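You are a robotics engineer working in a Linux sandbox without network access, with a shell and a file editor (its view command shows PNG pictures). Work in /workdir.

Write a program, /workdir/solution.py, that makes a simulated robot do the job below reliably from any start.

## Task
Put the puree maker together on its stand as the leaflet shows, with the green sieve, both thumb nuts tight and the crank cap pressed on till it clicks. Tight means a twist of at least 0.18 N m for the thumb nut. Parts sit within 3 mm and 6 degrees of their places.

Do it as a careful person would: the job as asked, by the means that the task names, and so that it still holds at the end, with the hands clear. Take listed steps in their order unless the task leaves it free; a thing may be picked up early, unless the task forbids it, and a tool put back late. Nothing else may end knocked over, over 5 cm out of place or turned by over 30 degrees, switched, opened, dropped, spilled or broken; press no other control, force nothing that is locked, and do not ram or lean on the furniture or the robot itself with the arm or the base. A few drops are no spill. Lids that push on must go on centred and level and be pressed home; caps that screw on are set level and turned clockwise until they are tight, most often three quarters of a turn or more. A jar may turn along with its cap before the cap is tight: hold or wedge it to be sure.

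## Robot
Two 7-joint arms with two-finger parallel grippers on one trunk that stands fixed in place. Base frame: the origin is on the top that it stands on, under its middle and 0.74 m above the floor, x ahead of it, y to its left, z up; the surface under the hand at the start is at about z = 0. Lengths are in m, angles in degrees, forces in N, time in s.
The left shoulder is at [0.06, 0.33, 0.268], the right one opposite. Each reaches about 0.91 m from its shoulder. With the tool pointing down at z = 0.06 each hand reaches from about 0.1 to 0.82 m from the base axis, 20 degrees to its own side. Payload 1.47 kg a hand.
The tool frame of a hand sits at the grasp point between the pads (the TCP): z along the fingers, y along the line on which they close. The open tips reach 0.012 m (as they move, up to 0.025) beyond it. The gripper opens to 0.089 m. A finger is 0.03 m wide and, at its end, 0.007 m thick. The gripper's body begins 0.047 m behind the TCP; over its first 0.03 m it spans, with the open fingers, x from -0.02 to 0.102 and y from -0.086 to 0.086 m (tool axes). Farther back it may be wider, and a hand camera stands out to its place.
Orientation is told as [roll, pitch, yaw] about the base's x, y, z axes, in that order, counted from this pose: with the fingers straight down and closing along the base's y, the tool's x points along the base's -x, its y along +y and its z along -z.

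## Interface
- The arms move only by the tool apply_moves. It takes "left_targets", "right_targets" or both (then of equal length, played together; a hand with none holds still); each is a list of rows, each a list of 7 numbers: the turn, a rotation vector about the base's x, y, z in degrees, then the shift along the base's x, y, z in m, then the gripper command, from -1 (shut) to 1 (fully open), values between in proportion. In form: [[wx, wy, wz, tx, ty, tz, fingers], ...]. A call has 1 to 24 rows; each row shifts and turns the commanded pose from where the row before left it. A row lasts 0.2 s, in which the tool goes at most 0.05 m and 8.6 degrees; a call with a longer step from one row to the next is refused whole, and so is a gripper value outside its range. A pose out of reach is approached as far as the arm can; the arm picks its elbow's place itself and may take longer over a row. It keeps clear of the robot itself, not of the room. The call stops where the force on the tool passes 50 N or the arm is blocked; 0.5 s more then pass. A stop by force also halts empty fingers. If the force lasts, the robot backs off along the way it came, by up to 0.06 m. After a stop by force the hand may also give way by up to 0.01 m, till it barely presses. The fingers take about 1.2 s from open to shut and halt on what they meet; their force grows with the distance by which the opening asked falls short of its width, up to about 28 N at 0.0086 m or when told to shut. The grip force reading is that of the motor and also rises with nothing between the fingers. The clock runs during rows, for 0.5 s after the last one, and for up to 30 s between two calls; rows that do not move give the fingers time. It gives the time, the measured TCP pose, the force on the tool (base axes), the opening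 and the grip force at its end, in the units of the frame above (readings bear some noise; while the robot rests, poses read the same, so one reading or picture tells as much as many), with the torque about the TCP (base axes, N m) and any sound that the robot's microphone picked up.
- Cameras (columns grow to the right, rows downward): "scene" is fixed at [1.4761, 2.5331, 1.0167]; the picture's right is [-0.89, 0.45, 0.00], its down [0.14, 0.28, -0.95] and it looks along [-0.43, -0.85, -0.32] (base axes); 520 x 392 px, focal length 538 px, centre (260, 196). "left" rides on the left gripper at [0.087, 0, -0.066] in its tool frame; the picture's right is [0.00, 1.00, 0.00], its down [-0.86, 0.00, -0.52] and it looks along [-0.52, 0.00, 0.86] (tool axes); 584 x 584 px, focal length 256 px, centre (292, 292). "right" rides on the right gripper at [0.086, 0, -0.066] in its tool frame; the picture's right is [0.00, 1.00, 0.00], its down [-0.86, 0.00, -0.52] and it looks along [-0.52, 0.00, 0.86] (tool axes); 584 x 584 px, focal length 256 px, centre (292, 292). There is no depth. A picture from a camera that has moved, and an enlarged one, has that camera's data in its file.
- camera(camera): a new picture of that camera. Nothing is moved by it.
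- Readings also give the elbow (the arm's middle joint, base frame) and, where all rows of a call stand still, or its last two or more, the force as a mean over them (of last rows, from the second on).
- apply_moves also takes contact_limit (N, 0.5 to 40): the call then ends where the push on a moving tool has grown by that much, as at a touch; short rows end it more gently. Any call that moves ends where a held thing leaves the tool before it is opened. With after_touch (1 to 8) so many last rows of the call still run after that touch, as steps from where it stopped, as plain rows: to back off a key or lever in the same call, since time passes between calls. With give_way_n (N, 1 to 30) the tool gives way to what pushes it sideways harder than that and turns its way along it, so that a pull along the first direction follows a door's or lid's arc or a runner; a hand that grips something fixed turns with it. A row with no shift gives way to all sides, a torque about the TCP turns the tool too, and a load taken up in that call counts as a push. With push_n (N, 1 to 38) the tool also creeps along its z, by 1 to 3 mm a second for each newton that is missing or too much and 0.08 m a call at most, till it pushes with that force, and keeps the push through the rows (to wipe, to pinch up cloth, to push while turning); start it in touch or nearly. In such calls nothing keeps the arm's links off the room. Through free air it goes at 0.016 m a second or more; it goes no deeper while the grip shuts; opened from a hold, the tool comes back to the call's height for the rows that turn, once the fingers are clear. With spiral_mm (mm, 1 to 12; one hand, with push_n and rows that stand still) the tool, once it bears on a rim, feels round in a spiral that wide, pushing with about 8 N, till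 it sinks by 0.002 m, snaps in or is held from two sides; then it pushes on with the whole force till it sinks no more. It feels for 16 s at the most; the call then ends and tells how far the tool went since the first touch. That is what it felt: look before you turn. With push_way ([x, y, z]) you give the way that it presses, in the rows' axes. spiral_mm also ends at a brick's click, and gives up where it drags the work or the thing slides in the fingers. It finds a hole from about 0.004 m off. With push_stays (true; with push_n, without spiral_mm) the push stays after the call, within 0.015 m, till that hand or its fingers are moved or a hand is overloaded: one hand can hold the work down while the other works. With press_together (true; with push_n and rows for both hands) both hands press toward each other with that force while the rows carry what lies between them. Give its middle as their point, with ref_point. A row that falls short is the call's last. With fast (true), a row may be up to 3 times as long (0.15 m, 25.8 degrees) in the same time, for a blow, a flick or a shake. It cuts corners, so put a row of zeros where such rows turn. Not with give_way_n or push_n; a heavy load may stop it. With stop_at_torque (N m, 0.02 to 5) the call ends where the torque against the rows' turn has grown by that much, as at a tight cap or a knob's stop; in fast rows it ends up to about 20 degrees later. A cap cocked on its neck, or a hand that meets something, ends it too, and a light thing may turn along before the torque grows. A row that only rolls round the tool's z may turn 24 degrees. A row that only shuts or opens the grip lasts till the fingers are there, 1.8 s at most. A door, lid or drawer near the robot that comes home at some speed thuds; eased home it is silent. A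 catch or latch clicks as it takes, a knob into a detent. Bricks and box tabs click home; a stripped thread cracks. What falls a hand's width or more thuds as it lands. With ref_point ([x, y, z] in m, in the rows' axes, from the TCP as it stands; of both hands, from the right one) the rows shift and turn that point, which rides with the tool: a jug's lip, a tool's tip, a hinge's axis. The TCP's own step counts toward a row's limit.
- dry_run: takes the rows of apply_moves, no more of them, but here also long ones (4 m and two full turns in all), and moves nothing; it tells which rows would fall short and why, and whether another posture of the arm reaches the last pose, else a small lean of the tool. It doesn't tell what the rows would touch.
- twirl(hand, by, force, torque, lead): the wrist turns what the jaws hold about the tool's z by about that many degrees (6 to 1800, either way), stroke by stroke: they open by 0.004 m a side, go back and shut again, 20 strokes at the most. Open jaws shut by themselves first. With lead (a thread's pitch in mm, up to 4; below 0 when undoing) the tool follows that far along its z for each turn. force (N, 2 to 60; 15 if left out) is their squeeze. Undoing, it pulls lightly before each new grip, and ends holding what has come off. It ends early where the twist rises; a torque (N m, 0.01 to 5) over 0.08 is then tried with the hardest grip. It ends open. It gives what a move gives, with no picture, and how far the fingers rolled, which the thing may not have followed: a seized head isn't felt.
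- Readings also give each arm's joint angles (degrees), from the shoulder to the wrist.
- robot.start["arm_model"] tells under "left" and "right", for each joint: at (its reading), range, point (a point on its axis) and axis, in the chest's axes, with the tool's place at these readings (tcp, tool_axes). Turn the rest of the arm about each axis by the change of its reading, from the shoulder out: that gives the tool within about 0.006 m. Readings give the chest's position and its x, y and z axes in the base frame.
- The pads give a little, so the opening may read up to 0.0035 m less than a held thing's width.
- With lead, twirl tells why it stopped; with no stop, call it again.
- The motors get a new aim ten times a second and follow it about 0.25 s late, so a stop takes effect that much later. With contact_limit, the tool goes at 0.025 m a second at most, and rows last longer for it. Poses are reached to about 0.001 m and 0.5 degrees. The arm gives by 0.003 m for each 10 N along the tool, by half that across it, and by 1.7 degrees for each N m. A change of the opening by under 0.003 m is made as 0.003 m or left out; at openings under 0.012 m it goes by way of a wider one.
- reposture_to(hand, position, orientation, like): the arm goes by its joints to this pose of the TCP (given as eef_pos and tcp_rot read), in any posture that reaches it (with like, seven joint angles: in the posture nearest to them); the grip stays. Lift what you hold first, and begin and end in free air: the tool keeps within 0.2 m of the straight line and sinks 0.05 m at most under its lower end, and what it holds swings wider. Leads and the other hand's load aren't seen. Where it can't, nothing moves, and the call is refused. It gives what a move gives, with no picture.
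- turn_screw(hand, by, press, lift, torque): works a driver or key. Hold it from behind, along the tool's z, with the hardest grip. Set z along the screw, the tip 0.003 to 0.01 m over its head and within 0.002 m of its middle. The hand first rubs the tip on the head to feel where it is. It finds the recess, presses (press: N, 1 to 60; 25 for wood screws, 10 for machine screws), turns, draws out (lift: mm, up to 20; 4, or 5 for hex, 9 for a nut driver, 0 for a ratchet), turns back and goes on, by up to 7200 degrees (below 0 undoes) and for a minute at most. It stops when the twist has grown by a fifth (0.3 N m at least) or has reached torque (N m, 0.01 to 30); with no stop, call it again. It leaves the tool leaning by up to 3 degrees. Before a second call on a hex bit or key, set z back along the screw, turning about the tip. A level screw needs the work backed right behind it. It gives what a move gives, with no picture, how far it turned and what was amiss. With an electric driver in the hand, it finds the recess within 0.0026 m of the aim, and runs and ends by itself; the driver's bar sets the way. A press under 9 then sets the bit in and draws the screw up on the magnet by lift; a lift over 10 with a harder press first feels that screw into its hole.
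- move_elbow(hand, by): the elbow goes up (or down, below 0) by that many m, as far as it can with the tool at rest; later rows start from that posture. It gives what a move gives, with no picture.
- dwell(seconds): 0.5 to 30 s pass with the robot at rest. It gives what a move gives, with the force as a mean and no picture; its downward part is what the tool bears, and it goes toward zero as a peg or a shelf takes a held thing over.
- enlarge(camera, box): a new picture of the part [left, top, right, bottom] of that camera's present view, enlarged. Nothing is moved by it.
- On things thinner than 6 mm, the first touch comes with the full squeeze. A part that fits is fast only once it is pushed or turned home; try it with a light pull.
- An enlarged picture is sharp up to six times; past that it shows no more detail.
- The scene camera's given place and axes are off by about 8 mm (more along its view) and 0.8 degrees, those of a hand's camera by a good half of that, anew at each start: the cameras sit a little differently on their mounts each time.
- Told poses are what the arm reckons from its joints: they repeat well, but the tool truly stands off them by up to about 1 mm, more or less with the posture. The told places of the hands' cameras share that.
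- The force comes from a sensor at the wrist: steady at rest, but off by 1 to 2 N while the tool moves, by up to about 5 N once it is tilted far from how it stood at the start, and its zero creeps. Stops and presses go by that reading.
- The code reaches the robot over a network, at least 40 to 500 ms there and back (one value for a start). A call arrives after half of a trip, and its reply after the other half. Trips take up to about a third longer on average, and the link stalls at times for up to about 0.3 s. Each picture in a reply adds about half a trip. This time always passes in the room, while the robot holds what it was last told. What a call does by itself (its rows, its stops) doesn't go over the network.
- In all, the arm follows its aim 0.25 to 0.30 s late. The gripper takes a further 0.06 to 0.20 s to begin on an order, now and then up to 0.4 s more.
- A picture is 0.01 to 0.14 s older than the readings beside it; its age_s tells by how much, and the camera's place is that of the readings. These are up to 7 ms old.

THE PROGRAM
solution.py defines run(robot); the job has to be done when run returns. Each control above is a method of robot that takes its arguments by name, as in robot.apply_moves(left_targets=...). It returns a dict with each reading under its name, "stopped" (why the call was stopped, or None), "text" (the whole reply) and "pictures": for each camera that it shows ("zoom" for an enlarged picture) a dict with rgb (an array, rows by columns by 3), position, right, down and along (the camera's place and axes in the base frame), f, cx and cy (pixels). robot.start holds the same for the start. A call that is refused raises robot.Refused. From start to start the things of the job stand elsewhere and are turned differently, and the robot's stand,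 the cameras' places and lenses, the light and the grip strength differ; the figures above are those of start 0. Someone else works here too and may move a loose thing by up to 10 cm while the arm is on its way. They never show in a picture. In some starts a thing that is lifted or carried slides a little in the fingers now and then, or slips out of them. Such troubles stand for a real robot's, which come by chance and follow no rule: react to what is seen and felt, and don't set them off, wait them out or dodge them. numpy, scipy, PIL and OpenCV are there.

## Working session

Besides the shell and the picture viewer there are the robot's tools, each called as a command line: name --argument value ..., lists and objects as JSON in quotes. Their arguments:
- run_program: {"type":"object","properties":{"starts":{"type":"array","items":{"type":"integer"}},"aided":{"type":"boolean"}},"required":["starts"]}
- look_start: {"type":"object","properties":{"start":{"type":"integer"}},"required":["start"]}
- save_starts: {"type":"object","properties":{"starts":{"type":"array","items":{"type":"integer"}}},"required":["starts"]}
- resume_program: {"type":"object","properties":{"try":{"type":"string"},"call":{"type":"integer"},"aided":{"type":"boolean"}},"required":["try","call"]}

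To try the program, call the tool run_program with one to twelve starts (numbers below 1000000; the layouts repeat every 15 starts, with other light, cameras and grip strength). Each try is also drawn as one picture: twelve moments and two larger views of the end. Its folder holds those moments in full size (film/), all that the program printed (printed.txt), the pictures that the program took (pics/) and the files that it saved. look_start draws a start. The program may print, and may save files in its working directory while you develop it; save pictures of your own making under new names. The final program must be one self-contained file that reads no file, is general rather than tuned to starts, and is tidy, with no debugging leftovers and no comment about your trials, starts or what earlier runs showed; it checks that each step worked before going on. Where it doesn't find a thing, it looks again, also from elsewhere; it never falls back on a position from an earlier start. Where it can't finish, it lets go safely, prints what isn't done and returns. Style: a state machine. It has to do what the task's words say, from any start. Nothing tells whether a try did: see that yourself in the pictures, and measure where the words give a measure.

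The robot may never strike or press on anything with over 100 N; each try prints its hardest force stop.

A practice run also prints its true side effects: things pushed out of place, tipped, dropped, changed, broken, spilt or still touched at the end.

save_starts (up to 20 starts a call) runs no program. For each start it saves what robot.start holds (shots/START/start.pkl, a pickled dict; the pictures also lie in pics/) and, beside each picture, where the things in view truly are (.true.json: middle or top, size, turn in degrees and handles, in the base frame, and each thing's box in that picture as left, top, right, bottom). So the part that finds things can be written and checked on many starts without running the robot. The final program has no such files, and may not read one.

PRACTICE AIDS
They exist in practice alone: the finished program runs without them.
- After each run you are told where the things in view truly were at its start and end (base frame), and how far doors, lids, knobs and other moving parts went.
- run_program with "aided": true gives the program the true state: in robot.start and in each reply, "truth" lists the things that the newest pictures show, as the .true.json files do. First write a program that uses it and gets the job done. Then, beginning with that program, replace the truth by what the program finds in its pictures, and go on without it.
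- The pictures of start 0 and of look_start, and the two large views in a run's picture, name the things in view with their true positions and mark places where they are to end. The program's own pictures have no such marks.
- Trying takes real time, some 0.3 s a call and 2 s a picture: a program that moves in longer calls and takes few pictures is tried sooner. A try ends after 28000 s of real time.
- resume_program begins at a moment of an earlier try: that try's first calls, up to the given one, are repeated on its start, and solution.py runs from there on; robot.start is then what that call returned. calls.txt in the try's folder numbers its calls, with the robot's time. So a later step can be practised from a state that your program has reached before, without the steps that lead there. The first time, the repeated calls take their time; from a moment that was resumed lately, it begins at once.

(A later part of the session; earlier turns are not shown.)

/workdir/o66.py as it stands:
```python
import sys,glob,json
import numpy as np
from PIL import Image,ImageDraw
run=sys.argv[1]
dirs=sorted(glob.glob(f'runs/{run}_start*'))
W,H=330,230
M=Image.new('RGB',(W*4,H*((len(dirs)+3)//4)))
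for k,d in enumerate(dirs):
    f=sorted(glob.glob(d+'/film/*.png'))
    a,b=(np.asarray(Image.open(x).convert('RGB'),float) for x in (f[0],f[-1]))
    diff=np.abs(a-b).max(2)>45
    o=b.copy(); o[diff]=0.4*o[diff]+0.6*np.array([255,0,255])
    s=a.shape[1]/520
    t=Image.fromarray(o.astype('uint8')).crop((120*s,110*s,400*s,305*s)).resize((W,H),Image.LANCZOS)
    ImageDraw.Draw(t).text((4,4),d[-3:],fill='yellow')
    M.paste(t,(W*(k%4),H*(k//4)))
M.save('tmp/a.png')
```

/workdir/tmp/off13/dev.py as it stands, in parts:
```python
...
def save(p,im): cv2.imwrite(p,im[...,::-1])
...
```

View /workdir/tmp/b.png

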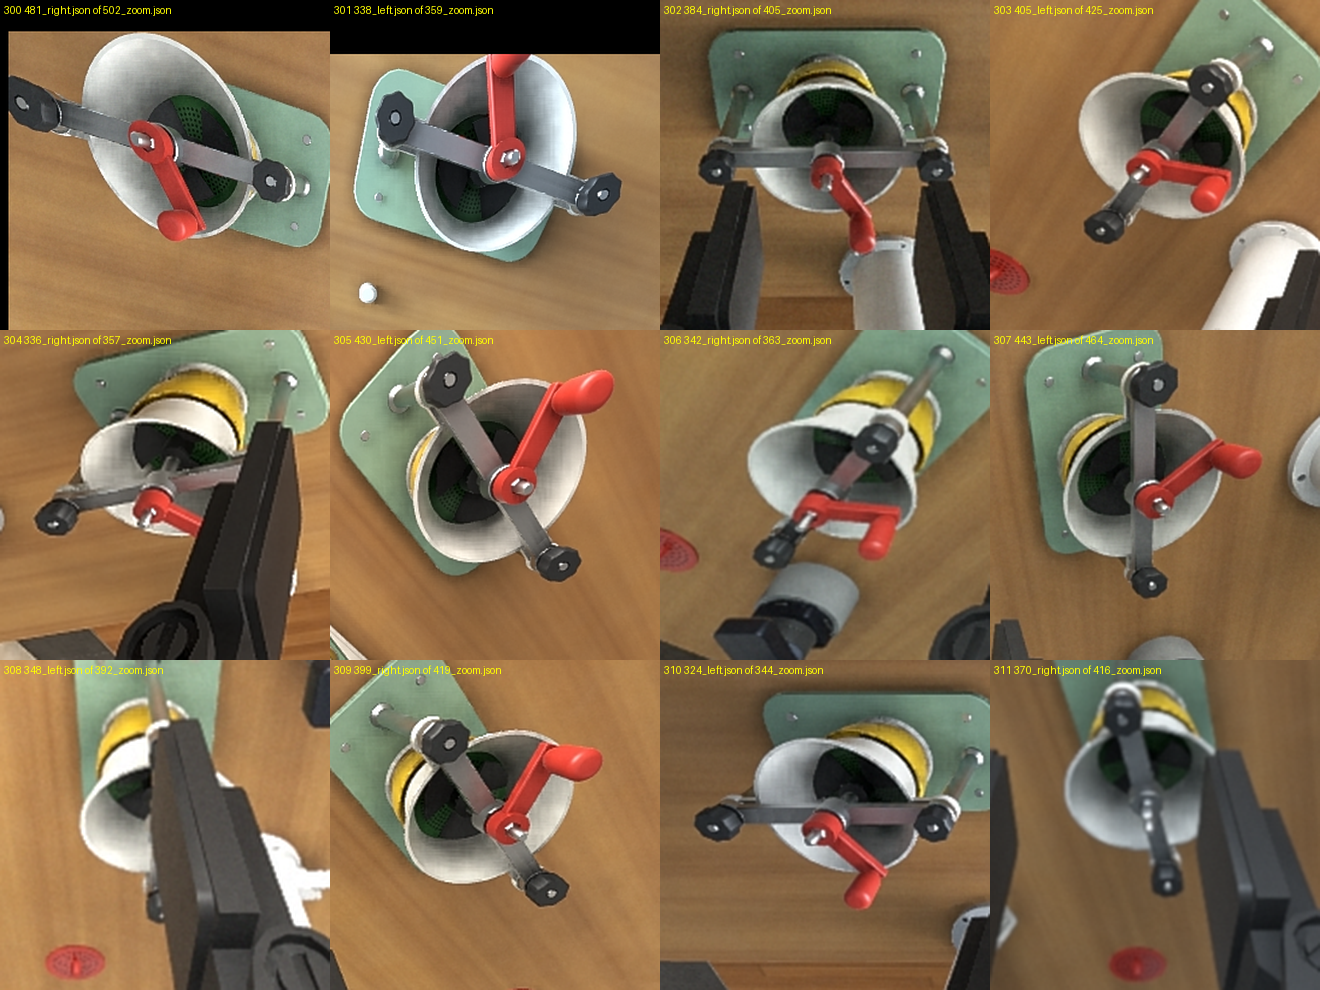

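View /workdir/tmp/a.png

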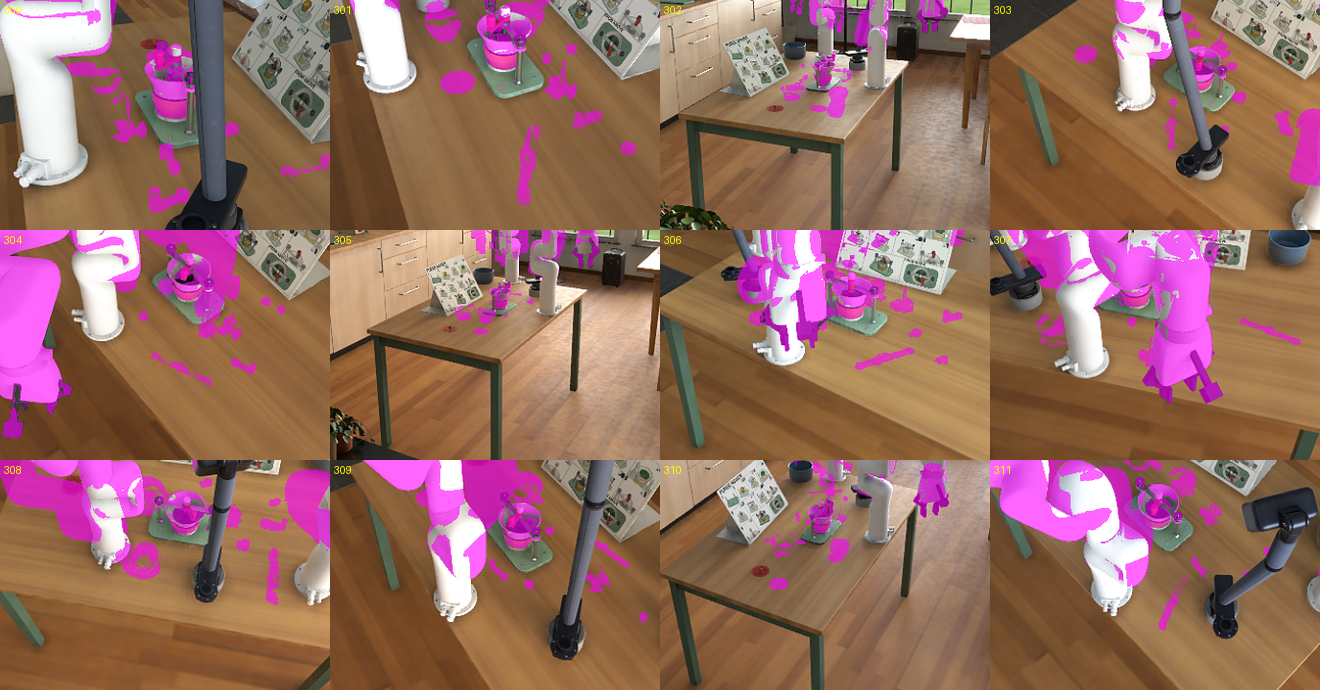

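```bash
cd /workdir && python3 - <<'E'
import glob
from PIL import Image
f=sorted(glob.glob('runs/054_start306/film/*.png')); print(f)
a,b=(Image.open(x).convert('RGB') for x in (f[0],f[-1])); print(a.size)
M=Image.new('RGB',(a.width*2,a.height)); M.paste(a,(0,0)); M.paste(b,(a.width,0)); M.thumbnail((1400,700)); M.save('tmp/a.png')
E
cat runs/054_start306/printed.txt
```

```text
['runs/054_start306/film/00_0s.png', 'runs/054_start306/film/01_24s.png', 'runs/054_start306/film/02_48s.png', 'runs/054_start306/film/03_99s.png', 'runs/054_start306/film/04_128s.png', 'runs/054_start306/film/05_161s.png', 'runs/054_start306/film/06_204s.png', 'runs/054_start306/film/07_256s.png', 'runs/054_start306/film/08_320s.png', 'runs/054_start306/film/09_529s.png', 'runs/054_start306/film/10_692s.png', 'runs/054_start306/film/11_873s.png']
(640, 400)
The puree maker is assembled.
```

View /workdir/tmp/a.png

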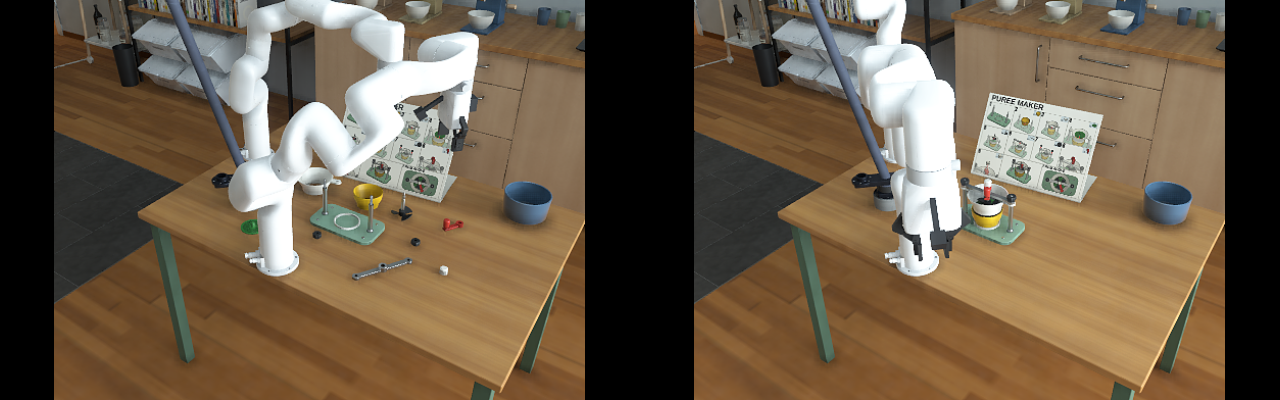

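run_program --starts '[312,313,314,315,316,317,318,319,321,327,328,329]'

```text
start 312: the program ran to its end; ended at 903 s after 368 calls; force stops 0; side effects: none; picture: runs/055_start312/film.png
truly, at the start (base frame, m): puree bowl middle [0.171, -0.224, 0.026], turned -139.0 degrees; puree hopper middle [0.277, -0.023, 0.025], turned 75.0 degrees; fine sieve middle [0.091, -0.11, 0.009], turned -56.0 degrees; puree paddle middle [0.488, -0.23, 0.044], turned 4.0 degrees; bridge bar middle [0.382, -0.445, 0.008], turned 128.0 degrees; puree crank middle [0.597, -0.309, 0.02], turned 166.0 degrees; thumb nut middle [0.415, -0.159, 0.009], turned -42.0 degrees; thumb nut middle [0.311, -0.312, 0.009], turned 122.0 degrees; crank cap middle [0.697, -0.269, 0.01], turned 32.0 degrees; leaflet middle [0.569, 0.013, 0.133], turned -44.0 degrees
truly, at the end (base frame, m): puree bowl middle [0.301, -0.187, 0.038], turned -125.0 degrees; puree hopper middle [0.301, -0.188, 0.093], turned 135.0 degrees; fine sieve middle [0.301, -0.187, 0.08], turned -11.0 degrees; puree paddle middle [0.303, -0.186, 0.118], turned 75.0 degrees; bridge bar middle [0.3, -0.187, 0.126], turned 135.0 degrees; puree crank middle [0.294, -0.212, 0.156], turned -105.0 degrees; thumb nut middle [0.24, -0.127, 0.134], turned 20.0 degrees; thumb nut middle [0.361, -0.248, 0.134], turned 114.0 degrees; crank cap middle [0.301, -0.187, 0.16], turned 64.0 degrees
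The puree maker is assembled.

start 313: the program ran to its end; ended at 754 s after 285 calls; force stops 0; side effects: none; picture: runs/055_start313/film.png
truly, at the start (base frame, m): puree bowl middle [0.093, 0.167, 0.026], turned 174.0 degrees; puree hopper middle [0.353, 0.301, 0.025], turned -87.0 degrees; fine sieve middle [0.213, 0.404, 0.009], turned 91.0 degrees; puree paddle middle [0.312, -0.139, 0.044], turned 149.0 degrees; bridge bar middle [0.179, -0.118, 0.008], turned 80.0 degrees; puree crank middle [0.396, 0.124, 0.02], turned -33.0 degrees; thumb nut middle [0.077, -0.087, 0.009], turned -70.0 degrees; thumb nut middle [0.46, -0.139, 0.009], turned -78.0 degrees; crank cap middle [0.394, -0.303, 0.01], turned 91.0 degrees; leaflet middle [0.572, 0.185, 0.133], turned -89.0 degrees; stoneware crock middle [0.6, -0.345, 0.043], turned -90.0 degrees; coarse sieve middle [0.32, 0.515, 0.009], turned -90.0 degrees
truly, at the end (base frame, m): puree bowl middle [0.231, 0.106, 0.038], turned -171.0 degrees; puree hopper middle [0.23, 0.105, 0.093], turned -90.0 degrees; fine sieve middle [0.23, 0.104, 0.08], turned 76.0 degrees; puree paddle middle [0.231, 0.107, 0.118], turned 149.0 degrees; bridge bar middle [0.23, 0.104, 0.126], turned 90.0 degrees; puree crank middle [0.208, 0.091, 0.156], turned -150.0 degrees; thumb nut middle [0.23, 0.19, 0.134], turned -102.0 degrees; thumb nut middle [0.23, 0.02, 0.134], turned -55.0 degrees; crank cap middle [0.231, 0.105, 0.16], turned 151.0 degrees
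The puree maker is assembled.

start 314: the program ran to its end; ended at 887 s after 393 calls; force stops 0; side effects: none; picture: runs/055_start314/film.png
truly, at the start (base frame, m): puree bowl middle [0.375, 0.413, 0.026], turned -156.0 degrees; puree hopper middle [0.551, 0.262, 0.025], turned -132.0 degrees; fine sieve middle [0.46, 0.523, 0.009], turned -10.0 degrees; puree paddle middle [0.181, -0.155, 0.044], turned -133.0 degrees; bridge bar middle [0.117, -0.024, 0.008], turned 43.0 degrees; puree crank middle [0.325, 0.041, 0.02], turned -63.0 degrees; thumb nut middle [0.264, 0.306, 0.009], turned 9.0 degrees; thumb nut middle [0.397, 0.134, 0.009], turned 10.0 degrees; leaflet middle [0.555, -0.033, 0.133], turned -129.0 degrees; coarse sieve middle [0.661, 0.421, 0.009], turned -135.0 degrees
truly, at the end (base frame, m): puree bowl middle [0.307, 0.193, 0.038], turned 159.0 degrees; puree hopper middle [0.308, 0.194, 0.093], turned 45.0 degrees; fine sieve middle [0.308, 0.195, 0.08], turned -69.0 degrees; puree paddle middle [0.306, 0.196, 0.118], turned -134.0 degrees; bridge bar middle [0.308, 0.195, 0.126], turned 45.0 degrees; puree crank middle [0.282, 0.201, 0.156], turned 166.0 degrees; thumb nut middle [0.247, 0.134, 0.134], turned -11.0 degrees; thumb nut middle [0.368, 0.255, 0.134], turned -19.0 degrees; crank cap middle [0.308, 0.195, 0.16], turned -34.0 degrees
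The puree maker is assembled.

start 315: the program ran to its end; ended at 878 s after 372 calls; force stops 0; side effects: none; picture: runs/055_start315/film.png
truly, at the start (base frame, m): puree bowl middle [0.314, 0.38, 0.026], turned -173.0 degrees; puree hopper middle [0.495, 0.289, 0.025], turned -141.0 degrees; fine sieve middle [0.417, 0.519, 0.009], turned -38.0 degrees; puree paddle middle [0.209, 0.256, 0.044], turned 144.0 degrees; bridge bar middle [0.276, -0.131, 0.008], turned -47.0 degrees; puree crank middle [0.057, 0.093, 0.02], turned 144.0 degrees; thumb nut middle [0.299, 0.061, 0.009], turned -39.0 degrees; thumb nut middle [0.175, 0.153, 0.009], turned -40.0 degrees; leaflet middle [0.555, -0.036, 0.133], turned -141.0 degrees
truly, at the end (base frame, m): puree bowl middle [0.308, 0.194, 0.038], turned 143.0 degrees; puree hopper middle [0.308, 0.195, 0.093], turned -135.0 degrees; fine sieve middle [0.308, 0.195, 0.08], turned -98.0 degrees; puree paddle middle [0.31, 0.196, 0.118], turned 105.0 degrees; bridge bar middle [0.308, 0.194, 0.126], turned 45.0 degrees; puree crank middle [0.283, 0.202, 0.156], turned 165.0 degrees; thumb nut middle [0.368, 0.255, 0.134], turned -22.0 degrees; thumb nut middle [0.247, 0.134, 0.134], turned -80.0 degrees; crank cap middle [0.309, 0.194, 0.16], turned 21.0 degrees
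The puree maker is assembled.

start 316: the program ran to its end; ended at 849 s after 339 calls; force stops 0; side effects: none; picture: runs/055_start316/film.png
truly, at the start (base frame, m): puree bowl middle [0.104, -0.128, 0.026], turned 87.0 degrees; puree hopper middle [0.287, -0.029, 0.025], turned -115.0 degrees; fine sieve middle [0.223, -0.292, 0.009], turned 65.0 degrees; puree paddle middle [0.456, -0.222, 0.044], turned -158.0 degrees; bridge bar middle [0.459, -0.451, 0.008], turned -79.0 degrees; puree crank middle [0.539, -0.302, 0.02], turned -128.0 degrees; thumb nut middle [0.633, -0.351, 0.009], turned 162.0 degrees; thumb nut middle [0.445, -0.075, 0.009], turned -76.0 degrees; crank cap middle [0.395, -0.135, 0.01], turned 54.0 degrees; leaflet middle [0.503, 0.08, 0.133], turned -45.0 degrees
truly, at the end (base frame, m): puree bowl middle [0.3, -0.187, 0.038], turned 77.0 degrees; puree hopper middle [0.3, -0.187, 0.093], turned -45.0 degrees; fine sieve middle [0.3, -0.187, 0.08], turned -70.0 degrees; puree paddle middle [0.299, -0.185, 0.118], turned -165.0 degrees; bridge bar middle [0.3, -0.187, 0.126], turned -45.0 degrees; puree crank middle [0.293, -0.212, 0.156], turned -105.0 degrees; thumb nut middle [0.361, -0.247, 0.134], turned 155.0 degrees; thumb nut middle [0.24, -0.127, 0.134], turned -133.0 degrees; crank cap middle [0.3, -0.187, 0.16], turned 56.0 degrees
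The puree maker is assembled.

start 317: the program ran to its end; ended at 814 s after 365 calls; force stops 0; side effects: none; picture: runs/055_start317/film.png
truly, at the start (base frame, m): puree bowl middle [0.337, 0.438, 0.026], turned -8.0 degrees; puree hopper middle [0.526, 0.31, 0.025], turned -124.0 degrees; fine sieve middle [0.473, 0.505, 0.009], turned -8.0 degrees; puree paddle middle [0.266, 0.02, 0.044], turned 32.0 degrees; bridge bar middle [0.093, 0.021, 0.008], turned -44.0 degrees; puree crank middle [0.159, 0.17, 0.02], turned -155.0 degrees; thumb nut middle [0.282, -0.165, 0.009], turned 80.0 degrees; thumb nut middle [0.353, 0.048, 0.009], turned 89.0 degrees; crank cap middle [0.398, 0.098, 0.01], turned 150.0 degrees; leaflet middle [0.628, 0.006, 0.133], turned -139.0 degrees
truly, at the end (base frame, m): puree bowl middle [0.309, 0.195, 0.038], turned -68.0 degrees; puree hopper middle [0.308, 0.195, 0.093], turned 45.0 degrees; fine sieve middle [0.308, 0.195, 0.08], turned -53.0 degrees; puree paddle middle [0.309, 0.194, 0.118], turned -15.0 degrees; bridge bar middle [0.308, 0.195, 0.126], turned 45.0 degrees; puree crank middle [0.283, 0.202, 0.156], turned 165.0 degrees; thumb nut middle [0.247, 0.134, 0.134], turned 85.0 degrees; crank cap middle [0.309, 0.196, 0.16], turned 164.0 degrees
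The puree maker is assembled.

start 318: the program ran to its end; ended at 848 s after 371 calls; force stops 0; side effects: none; picture: runs/055_start318/film.png
truly, at the start (base frame, m): puree bowl middle [0.196, 0.412, 0.026], turned -168.0 degrees; puree hopper middle [0.374, 0.412, 0.025], turned -89.0 degrees; puree paddle middle [0.401, 0.241, 0.044], turned -13.0 degrees; bridge bar middle [0.052, 0.168, 0.008], turned 38.0 degrees; puree crank middle [0.277, -0.106, 0.02], turned 47.0 degrees; thumb nut middle [0.364, 0.164, 0.009], turned -13.0 degrees; thumb nut middle [0.274, 0.066, 0.009], turned 15.0 degrees; crank cap middle [0.136, 0.028, 0.01], turned -124.0 degrees; leaflet middle [0.589, 0.151, 0.133], turned -94.0 degrees; coarse sieve middle [0.32, 0.615, 0.009], turned -90.0 degrees
truly, at the end (base frame, m): puree bowl middle [0.231, 0.204, 0.038], turned 144.0 degrees; puree hopper middle [0.23, 0.204, 0.093], turned -90.0 degrees; fine sieve middle [0.23, 0.204, 0.08], turned -111.0 degrees; puree paddle middle [0.232, 0.203, 0.118], turned 28.0 degrees; bridge bar middle [0.23, 0.204, 0.126], turned 90.0 degrees; puree crank middle [0.207, 0.191, 0.156], turned -151.0 degrees; thumb nut middle [0.23, 0.29, 0.134], turned 18.0 degrees; thumb nut middle [0.23, 0.12, 0.134], turned 7.0 degrees; crank cap middle [0.23, 0.205, 0.16], turned -123.0 degrees
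The puree maker is assembled.

start 319: the program ran to its end; ended at 832 s after 319 calls; force stops 0; side effects: none; picture: runs/055_start319/film.png
truly, at the start (base frame, m): puree bowl middle [0.36, -0.065, 0.026], turned -165.0 degrees; puree hopper middle [0.238, 0.072, 0.025], turned -44.0 degrees; fine sieve middle [0.099, -0.165, 0.009], turned -111.0 degrees; puree paddle middle [0.435, -0.308, 0.044], turned 172.0 degrees; bridge bar middle [0.303, -0.456, 0.008], turned 157.0 degrees; puree crank middle [0.478, -0.434, 0.02], turned -26.0 degrees; thumb nut middle [0.177, -0.297, 0.009], turned -109.0 degrees; thumb nut middle [0.541, -0.199, 0.009], turned -16.0 degrees; crank cap middle [0.586, -0.225, 0.01], turned 162.0 degrees; leaflet middle [0.547, 0.043, 0.133], turned -49.0 degrees
truly, at the end (base frame, m): puree bowl middle [0.3, -0.188, 0.038], turned 163.0 degrees; puree hopper middle [0.301, -0.188, 0.093], turned -45.0 degrees; fine sieve middle [0.301, -0.187, 0.08], turned -81.0 degrees; puree paddle middle [0.299, -0.186, 0.118], turned -164.0 degrees; bridge bar middle [0.3, -0.187, 0.126], turned 135.0 degrees; puree crank middle [0.295, -0.213, 0.156], turned -103.0 degrees; thumb nut middle [0.24, -0.127, 0.134], turned -113.0 degrees; thumb nut middle [0.361, -0.248, 0.134], turned -36.0 degrees; crank cap middle [0.3, -0.187, 0.16], turned -179.0 degrees
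The puree maker is assembled.

start 321: the program ran to its end; ended at 795 s after 305 calls; force stops 0; side effects: none; picture: runs/055_start321/film.png
truly, at the start (base frame, m): puree bowl middle [0.395, -0.084, 0.026], turned -130.0 degrees; puree hopper middle [0.238, 0.05, 0.025], turned 146.0 degrees; fine sieve middle [0.004, -0.141, 0.009], turned 23.0 degrees; puree paddle middle [0.49, -0.166, 0.044], turned -110.0 degrees; bridge bar middle [0.354, -0.421, 0.008], turned 13.0 degrees; puree crank middle [0.627, -0.266, 0.02], turned -166.0 degrees; thumb nut middle [0.195, -0.234, 0.009], turned -29.0 degrees; thumb nut middle [0.483, -0.327, 0.009], turned 166.0 degrees; crank cap middle [0.52, -0.466, 0.01], turned -74.0 degrees; leaflet middle [0.535, 0.082, 0.133], turned -39.0 degrees
truly, at the end (base frame, m): puree hopper middle [0.3, -0.188, 0.093], turned 135.0 degrees; fine sieve middle [0.3, -0.188, 0.08], turned -66.0 degrees; puree paddle middle [0.298, -0.186, 0.118], turned -164.0 degrees; bridge bar middle [0.3, -0.188, 0.126], turned 135.0 degrees; puree crank middle [0.293, -0.214, 0.156], turned -104.0 degrees; thumb nut middle [0.24, -0.127, 0.134], turned 165.0 degrees; thumb nut middle [0.361, -0.247, 0.134], turned 163.0 degrees; crank cap middle [0.3, -0.188, 0.16], turned -31.0 degrees
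The puree maker is assembled.

start 327: the program ran to its end; ended at 897 s after 371 calls; force stops 0; side effects: none; picture: runs/055_start327/film.png
truly, at the start (base frame, m): puree bowl middle [0.171, -0.224, 0.026], turned -139.0 degrees; puree hopper middle [0.277, -0.023, 0.025], turned 75.0 degrees; fine sieve middle [0.091, -0.11, 0.009], turned -56.0 degrees; puree paddle middle [0.488, -0.23, 0.044], turned 4.0 degrees; bridge bar middle [0.382, -0.445, 0.008], turned 128.0 degrees; puree crank middle [0.597, -0.309, 0.02], turned 166.0 degrees; thumb nut middle [0.415, -0.159, 0.009], turned -42.0 degrees; thumb nut middle [0.311, -0.312, 0.009], turned 122.0 degrees; crank cap middle [0.697, -0.269, 0.01], turned 32.0 degrees; leaflet middle [0.569, 0.013, 0.133], turned -44.0 degrees
truly, at the end (base frame, m): puree bowl middle [0.3, -0.187, 0.038], turned -110.0 degrees; puree hopper middle [0.301, -0.187, 0.093], turned 135.0 degrees; fine sieve middle [0.301, -0.187, 0.08], turned -26.0 degrees; puree paddle middle [0.304, -0.187, 0.118], turned 76.0 degrees; bridge bar middle [0.301, -0.188, 0.126], turned 135.0 degrees; puree crank middle [0.296, -0.213, 0.156], turned -104.0 degrees; thumb nut middle [0.24, -0.127, 0.134], turned -156.0 degrees; thumb nut middle [0.361, -0.248, 0.134], turned 114.0 degrees; crank cap middle [0.302, -0.187, 0.16], turned 62.0 degrees
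The puree maker is assembled.

start 328: the program ran to its end; ended at 793 s after 289 calls; force stops 0; side effects: none; picture: runs/055_start328/film.png
truly, at the start (base frame, m): puree bowl middle [0.093, 0.167, 0.026], turned 174.0 degrees; puree hopper middle [0.353, 0.301, 0.025], turned -87.0 degrees; fine sieve middle [0.213, 0.404, 0.009], turned 91.0 degrees; puree paddle middle [0.312, -0.139, 0.044], turned 149.0 degrees; bridge bar middle [0.179, -0.118, 0.008], turned 80.0 degrees; puree crank middle [0.396, 0.124, 0.02], turned -33.0 degrees; thumb nut middle [0.077, -0.087, 0.009], turned -70.0 degrees; thumb nut middle [0.46, -0.139, 0.009], turned -78.0 degrees; crank cap middle [0.394, -0.303, 0.01], turned 91.0 degrees; leaflet middle [0.572, 0.185, 0.133], turned -89.0 degrees; coarse sieve middle [0.32, 0.515, 0.009], turned -90.0 degrees
truly, at the end (base frame, m): puree bowl middle [0.228, 0.106, 0.038], turned 157.0 degrees; puree hopper middle [0.231, 0.105, 0.093], turned -90.0 degrees; fine sieve middle [0.23, 0.105, 0.08], turned 60.0 degrees; puree paddle middle [0.23, 0.107, 0.118], turned 151.0 degrees; bridge bar middle [0.229, 0.104, 0.126], turned 90.0 degrees; puree crank middle [0.206, 0.092, 0.156], turned -150.0 degrees; thumb nut middle [0.23, 0.19, 0.134], turned -104.0 degrees; thumb nut middle [0.23, 0.02, 0.134], turned -64.0 degrees; crank cap middle [0.23, 0.105, 0.16], turned 152.0 degrees
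The puree maker is assembled.

start 329: the program ran to its end; ended at 836 s after 363 calls; force stops 0; side effects: none; picture: runs/055_start329/film.png
truly, at the start (base frame, m): puree bowl middle [0.375, 0.413, 0.026], turned -156.0 degrees; puree hopper middle [0.551, 0.262, 0.025], turned -132.0 degrees; fine sieve middle [0.46, 0.523, 0.009], turned -10.0 degrees; puree paddle middle [0.181, -0.155, 0.044], turned -133.0 degrees; bridge bar middle [0.117, -0.024, 0.008], turned 43.0 degrees; puree crank middle [0.325, 0.041, 0.02], turned -63.0 degrees; thumb nut middle [0.264, 0.306, 0.009], turned 9.0 degrees; thumb nut middle [0.397, 0.134, 0.009], turned 10.0 degrees; crank cap middle [0.157, 0.164, 0.01], turned -20.0 degrees; leaflet middle [0.555, -0.033, 0.133], turned -129.0 degrees
truly, at the end (base frame, m): puree bowl middle [0.309, 0.195, 0.038], turned 160.0 degrees; puree hopper middle [0.308, 0.195, 0.093], turned 45.0 degrees; fine sieve middle [0.307, 0.195, 0.08], turned -69.0 degrees; puree paddle middle [0.305, 0.196, 0.118], turned -135.0 degrees; bridge bar middle [0.307, 0.195, 0.126], turned 45.0 degrees; puree crank middle [0.282, 0.202, 0.157], turned 165.0 degrees; thumb nut middle [0.247, 0.134, 0.134], turned -27.0 degrees; crank cap middle [0.307, 0.195, 0.16], turned -35.0 degrees
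The puree maker is assembled.
```

```bash
cd /workdir && export OMP_NUM_THREADS=1; python3 o65.py 055 >/dev/null; cp tmp/a.png tmp/b.png; python3 o66.py 055; cmp solution.py tmp/clean_v14.py && echo same
```

```text
same
```

View /workdir/tmp/b.png

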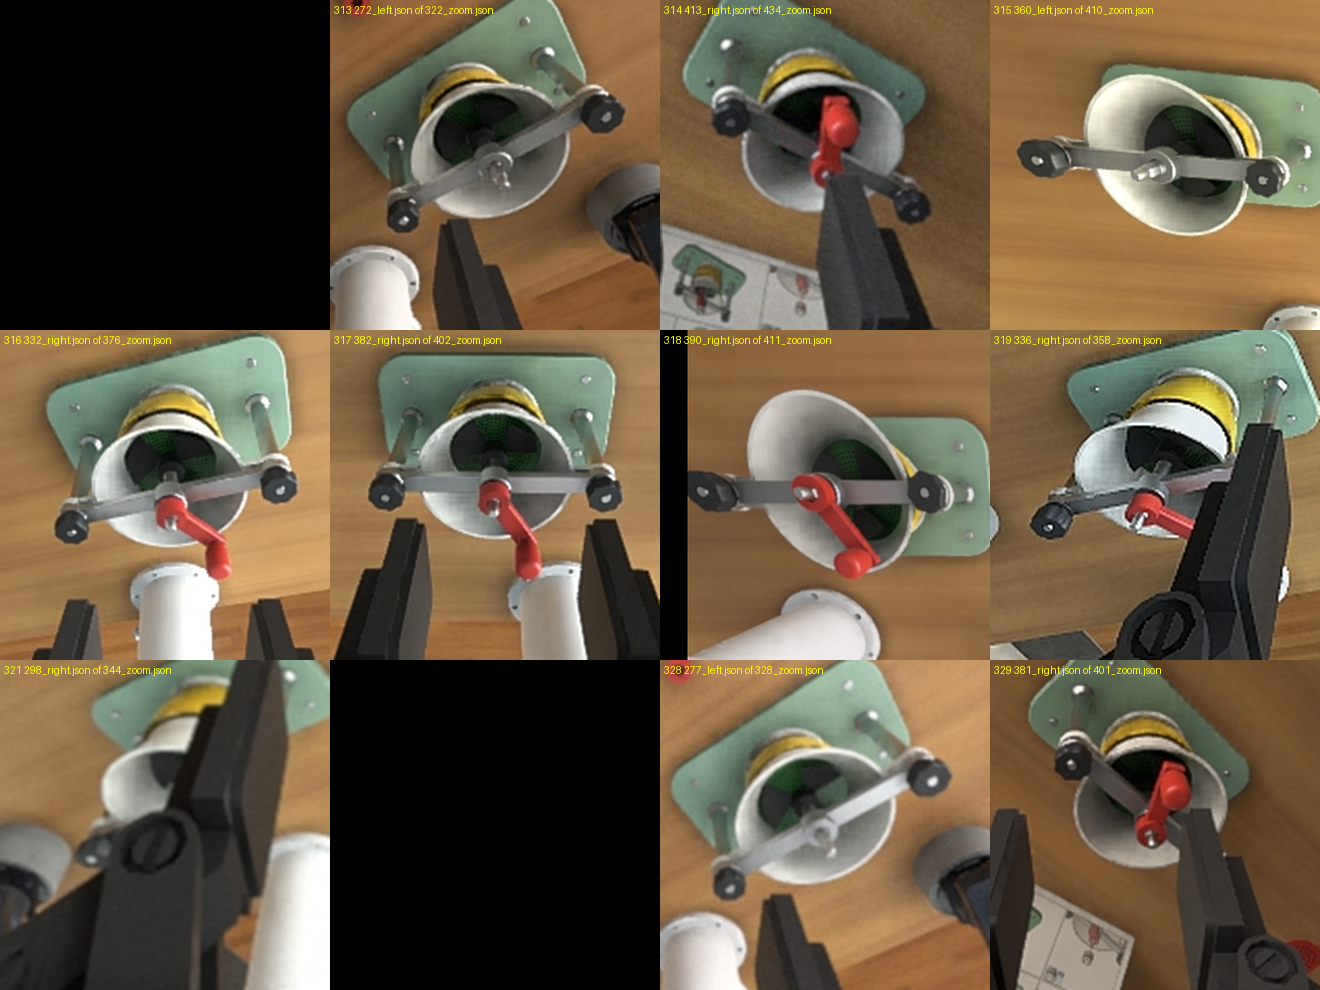

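View /workdir/tmp/a.png

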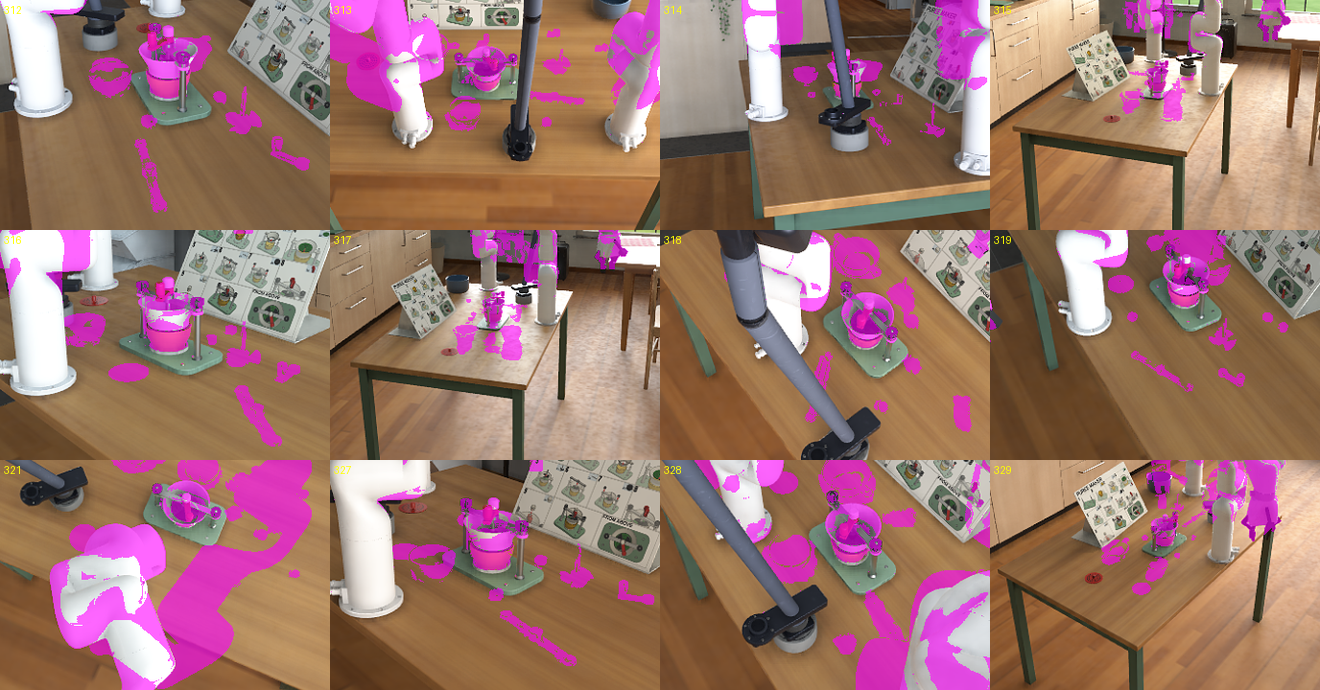

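```bash
cd /workdir && ls runs/055_start329/film; python3 - <<'E'
import glob
from PIL import Image
M=Image.new('RGB',(1280,800))
for r,s in enumerate((329,314)):
    f=sorted(glob.glob(f'runs/055_start{s}/film/*.png'))
    for c,x in enumerate((f[0],f[-1])):
        im=Image.open(x).convert('RGB')
        if s==329: im=im.crop((220,110,460,260)).resize((640,400),Image.LANCZOS)
        M.paste(im,(640*c,400*r))
M.save('tmp/a.png')
E
```

```text
00_0s.png
01_25s.png
02_53s.png
03_102s.png
04_131s.png
05_169s.png
06_211s.png
07_262s.png
08_327s.png
09_504s.png
10_689s.png
11_836s.png
```

View /workdir/tmp/a.png

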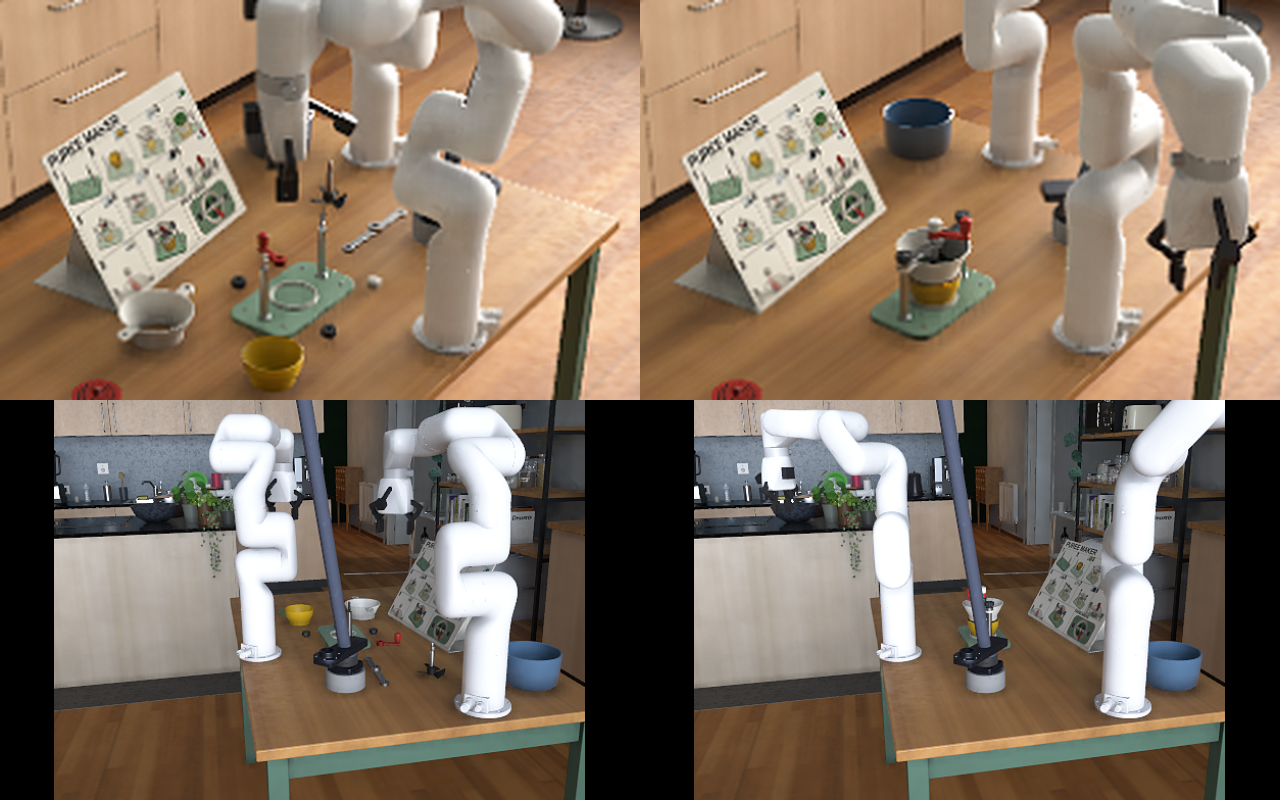

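View /workdir/runs/055_start329/film.png

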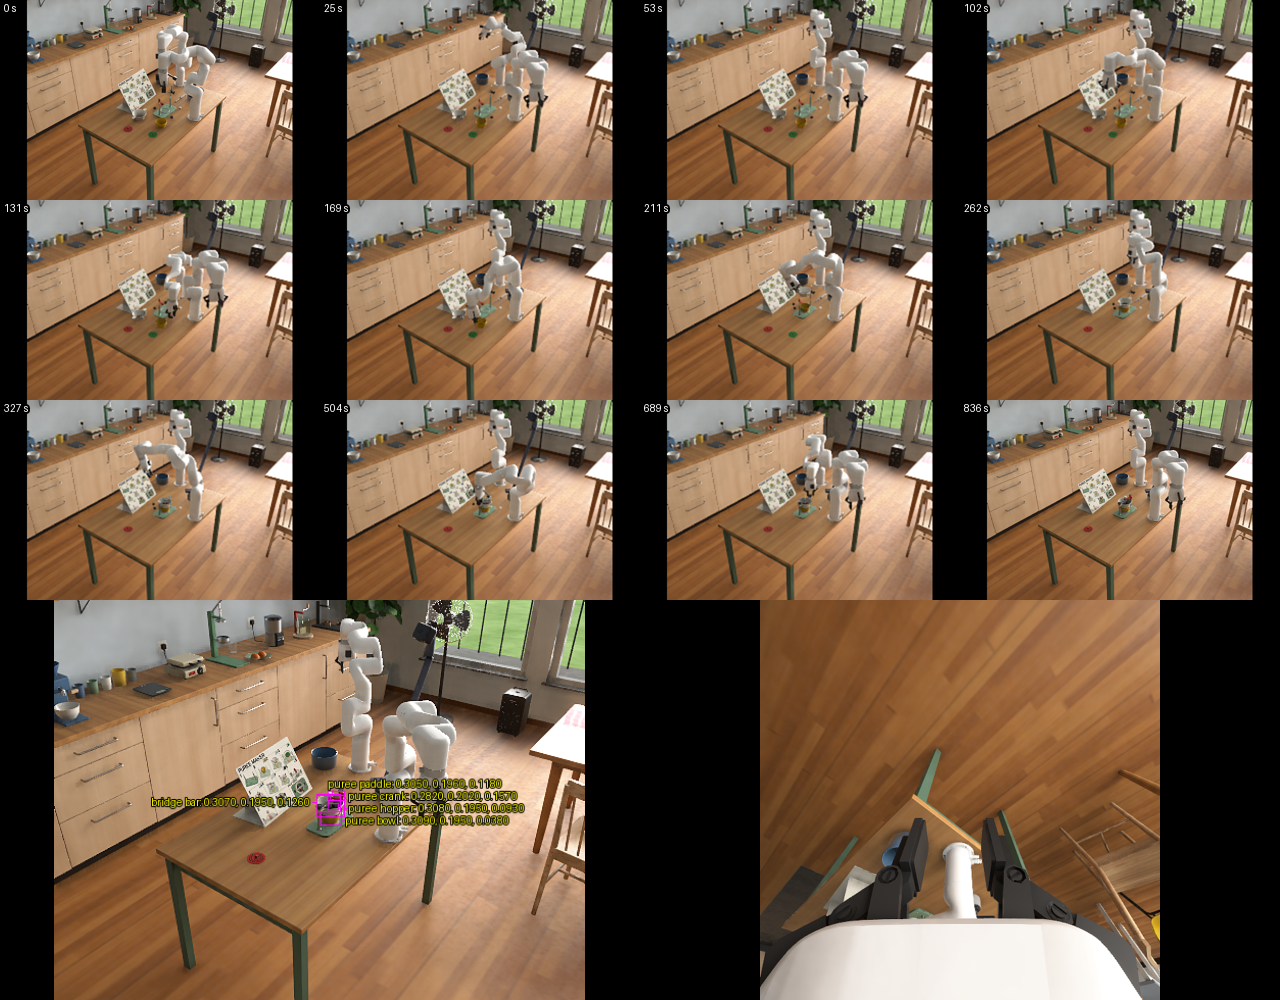

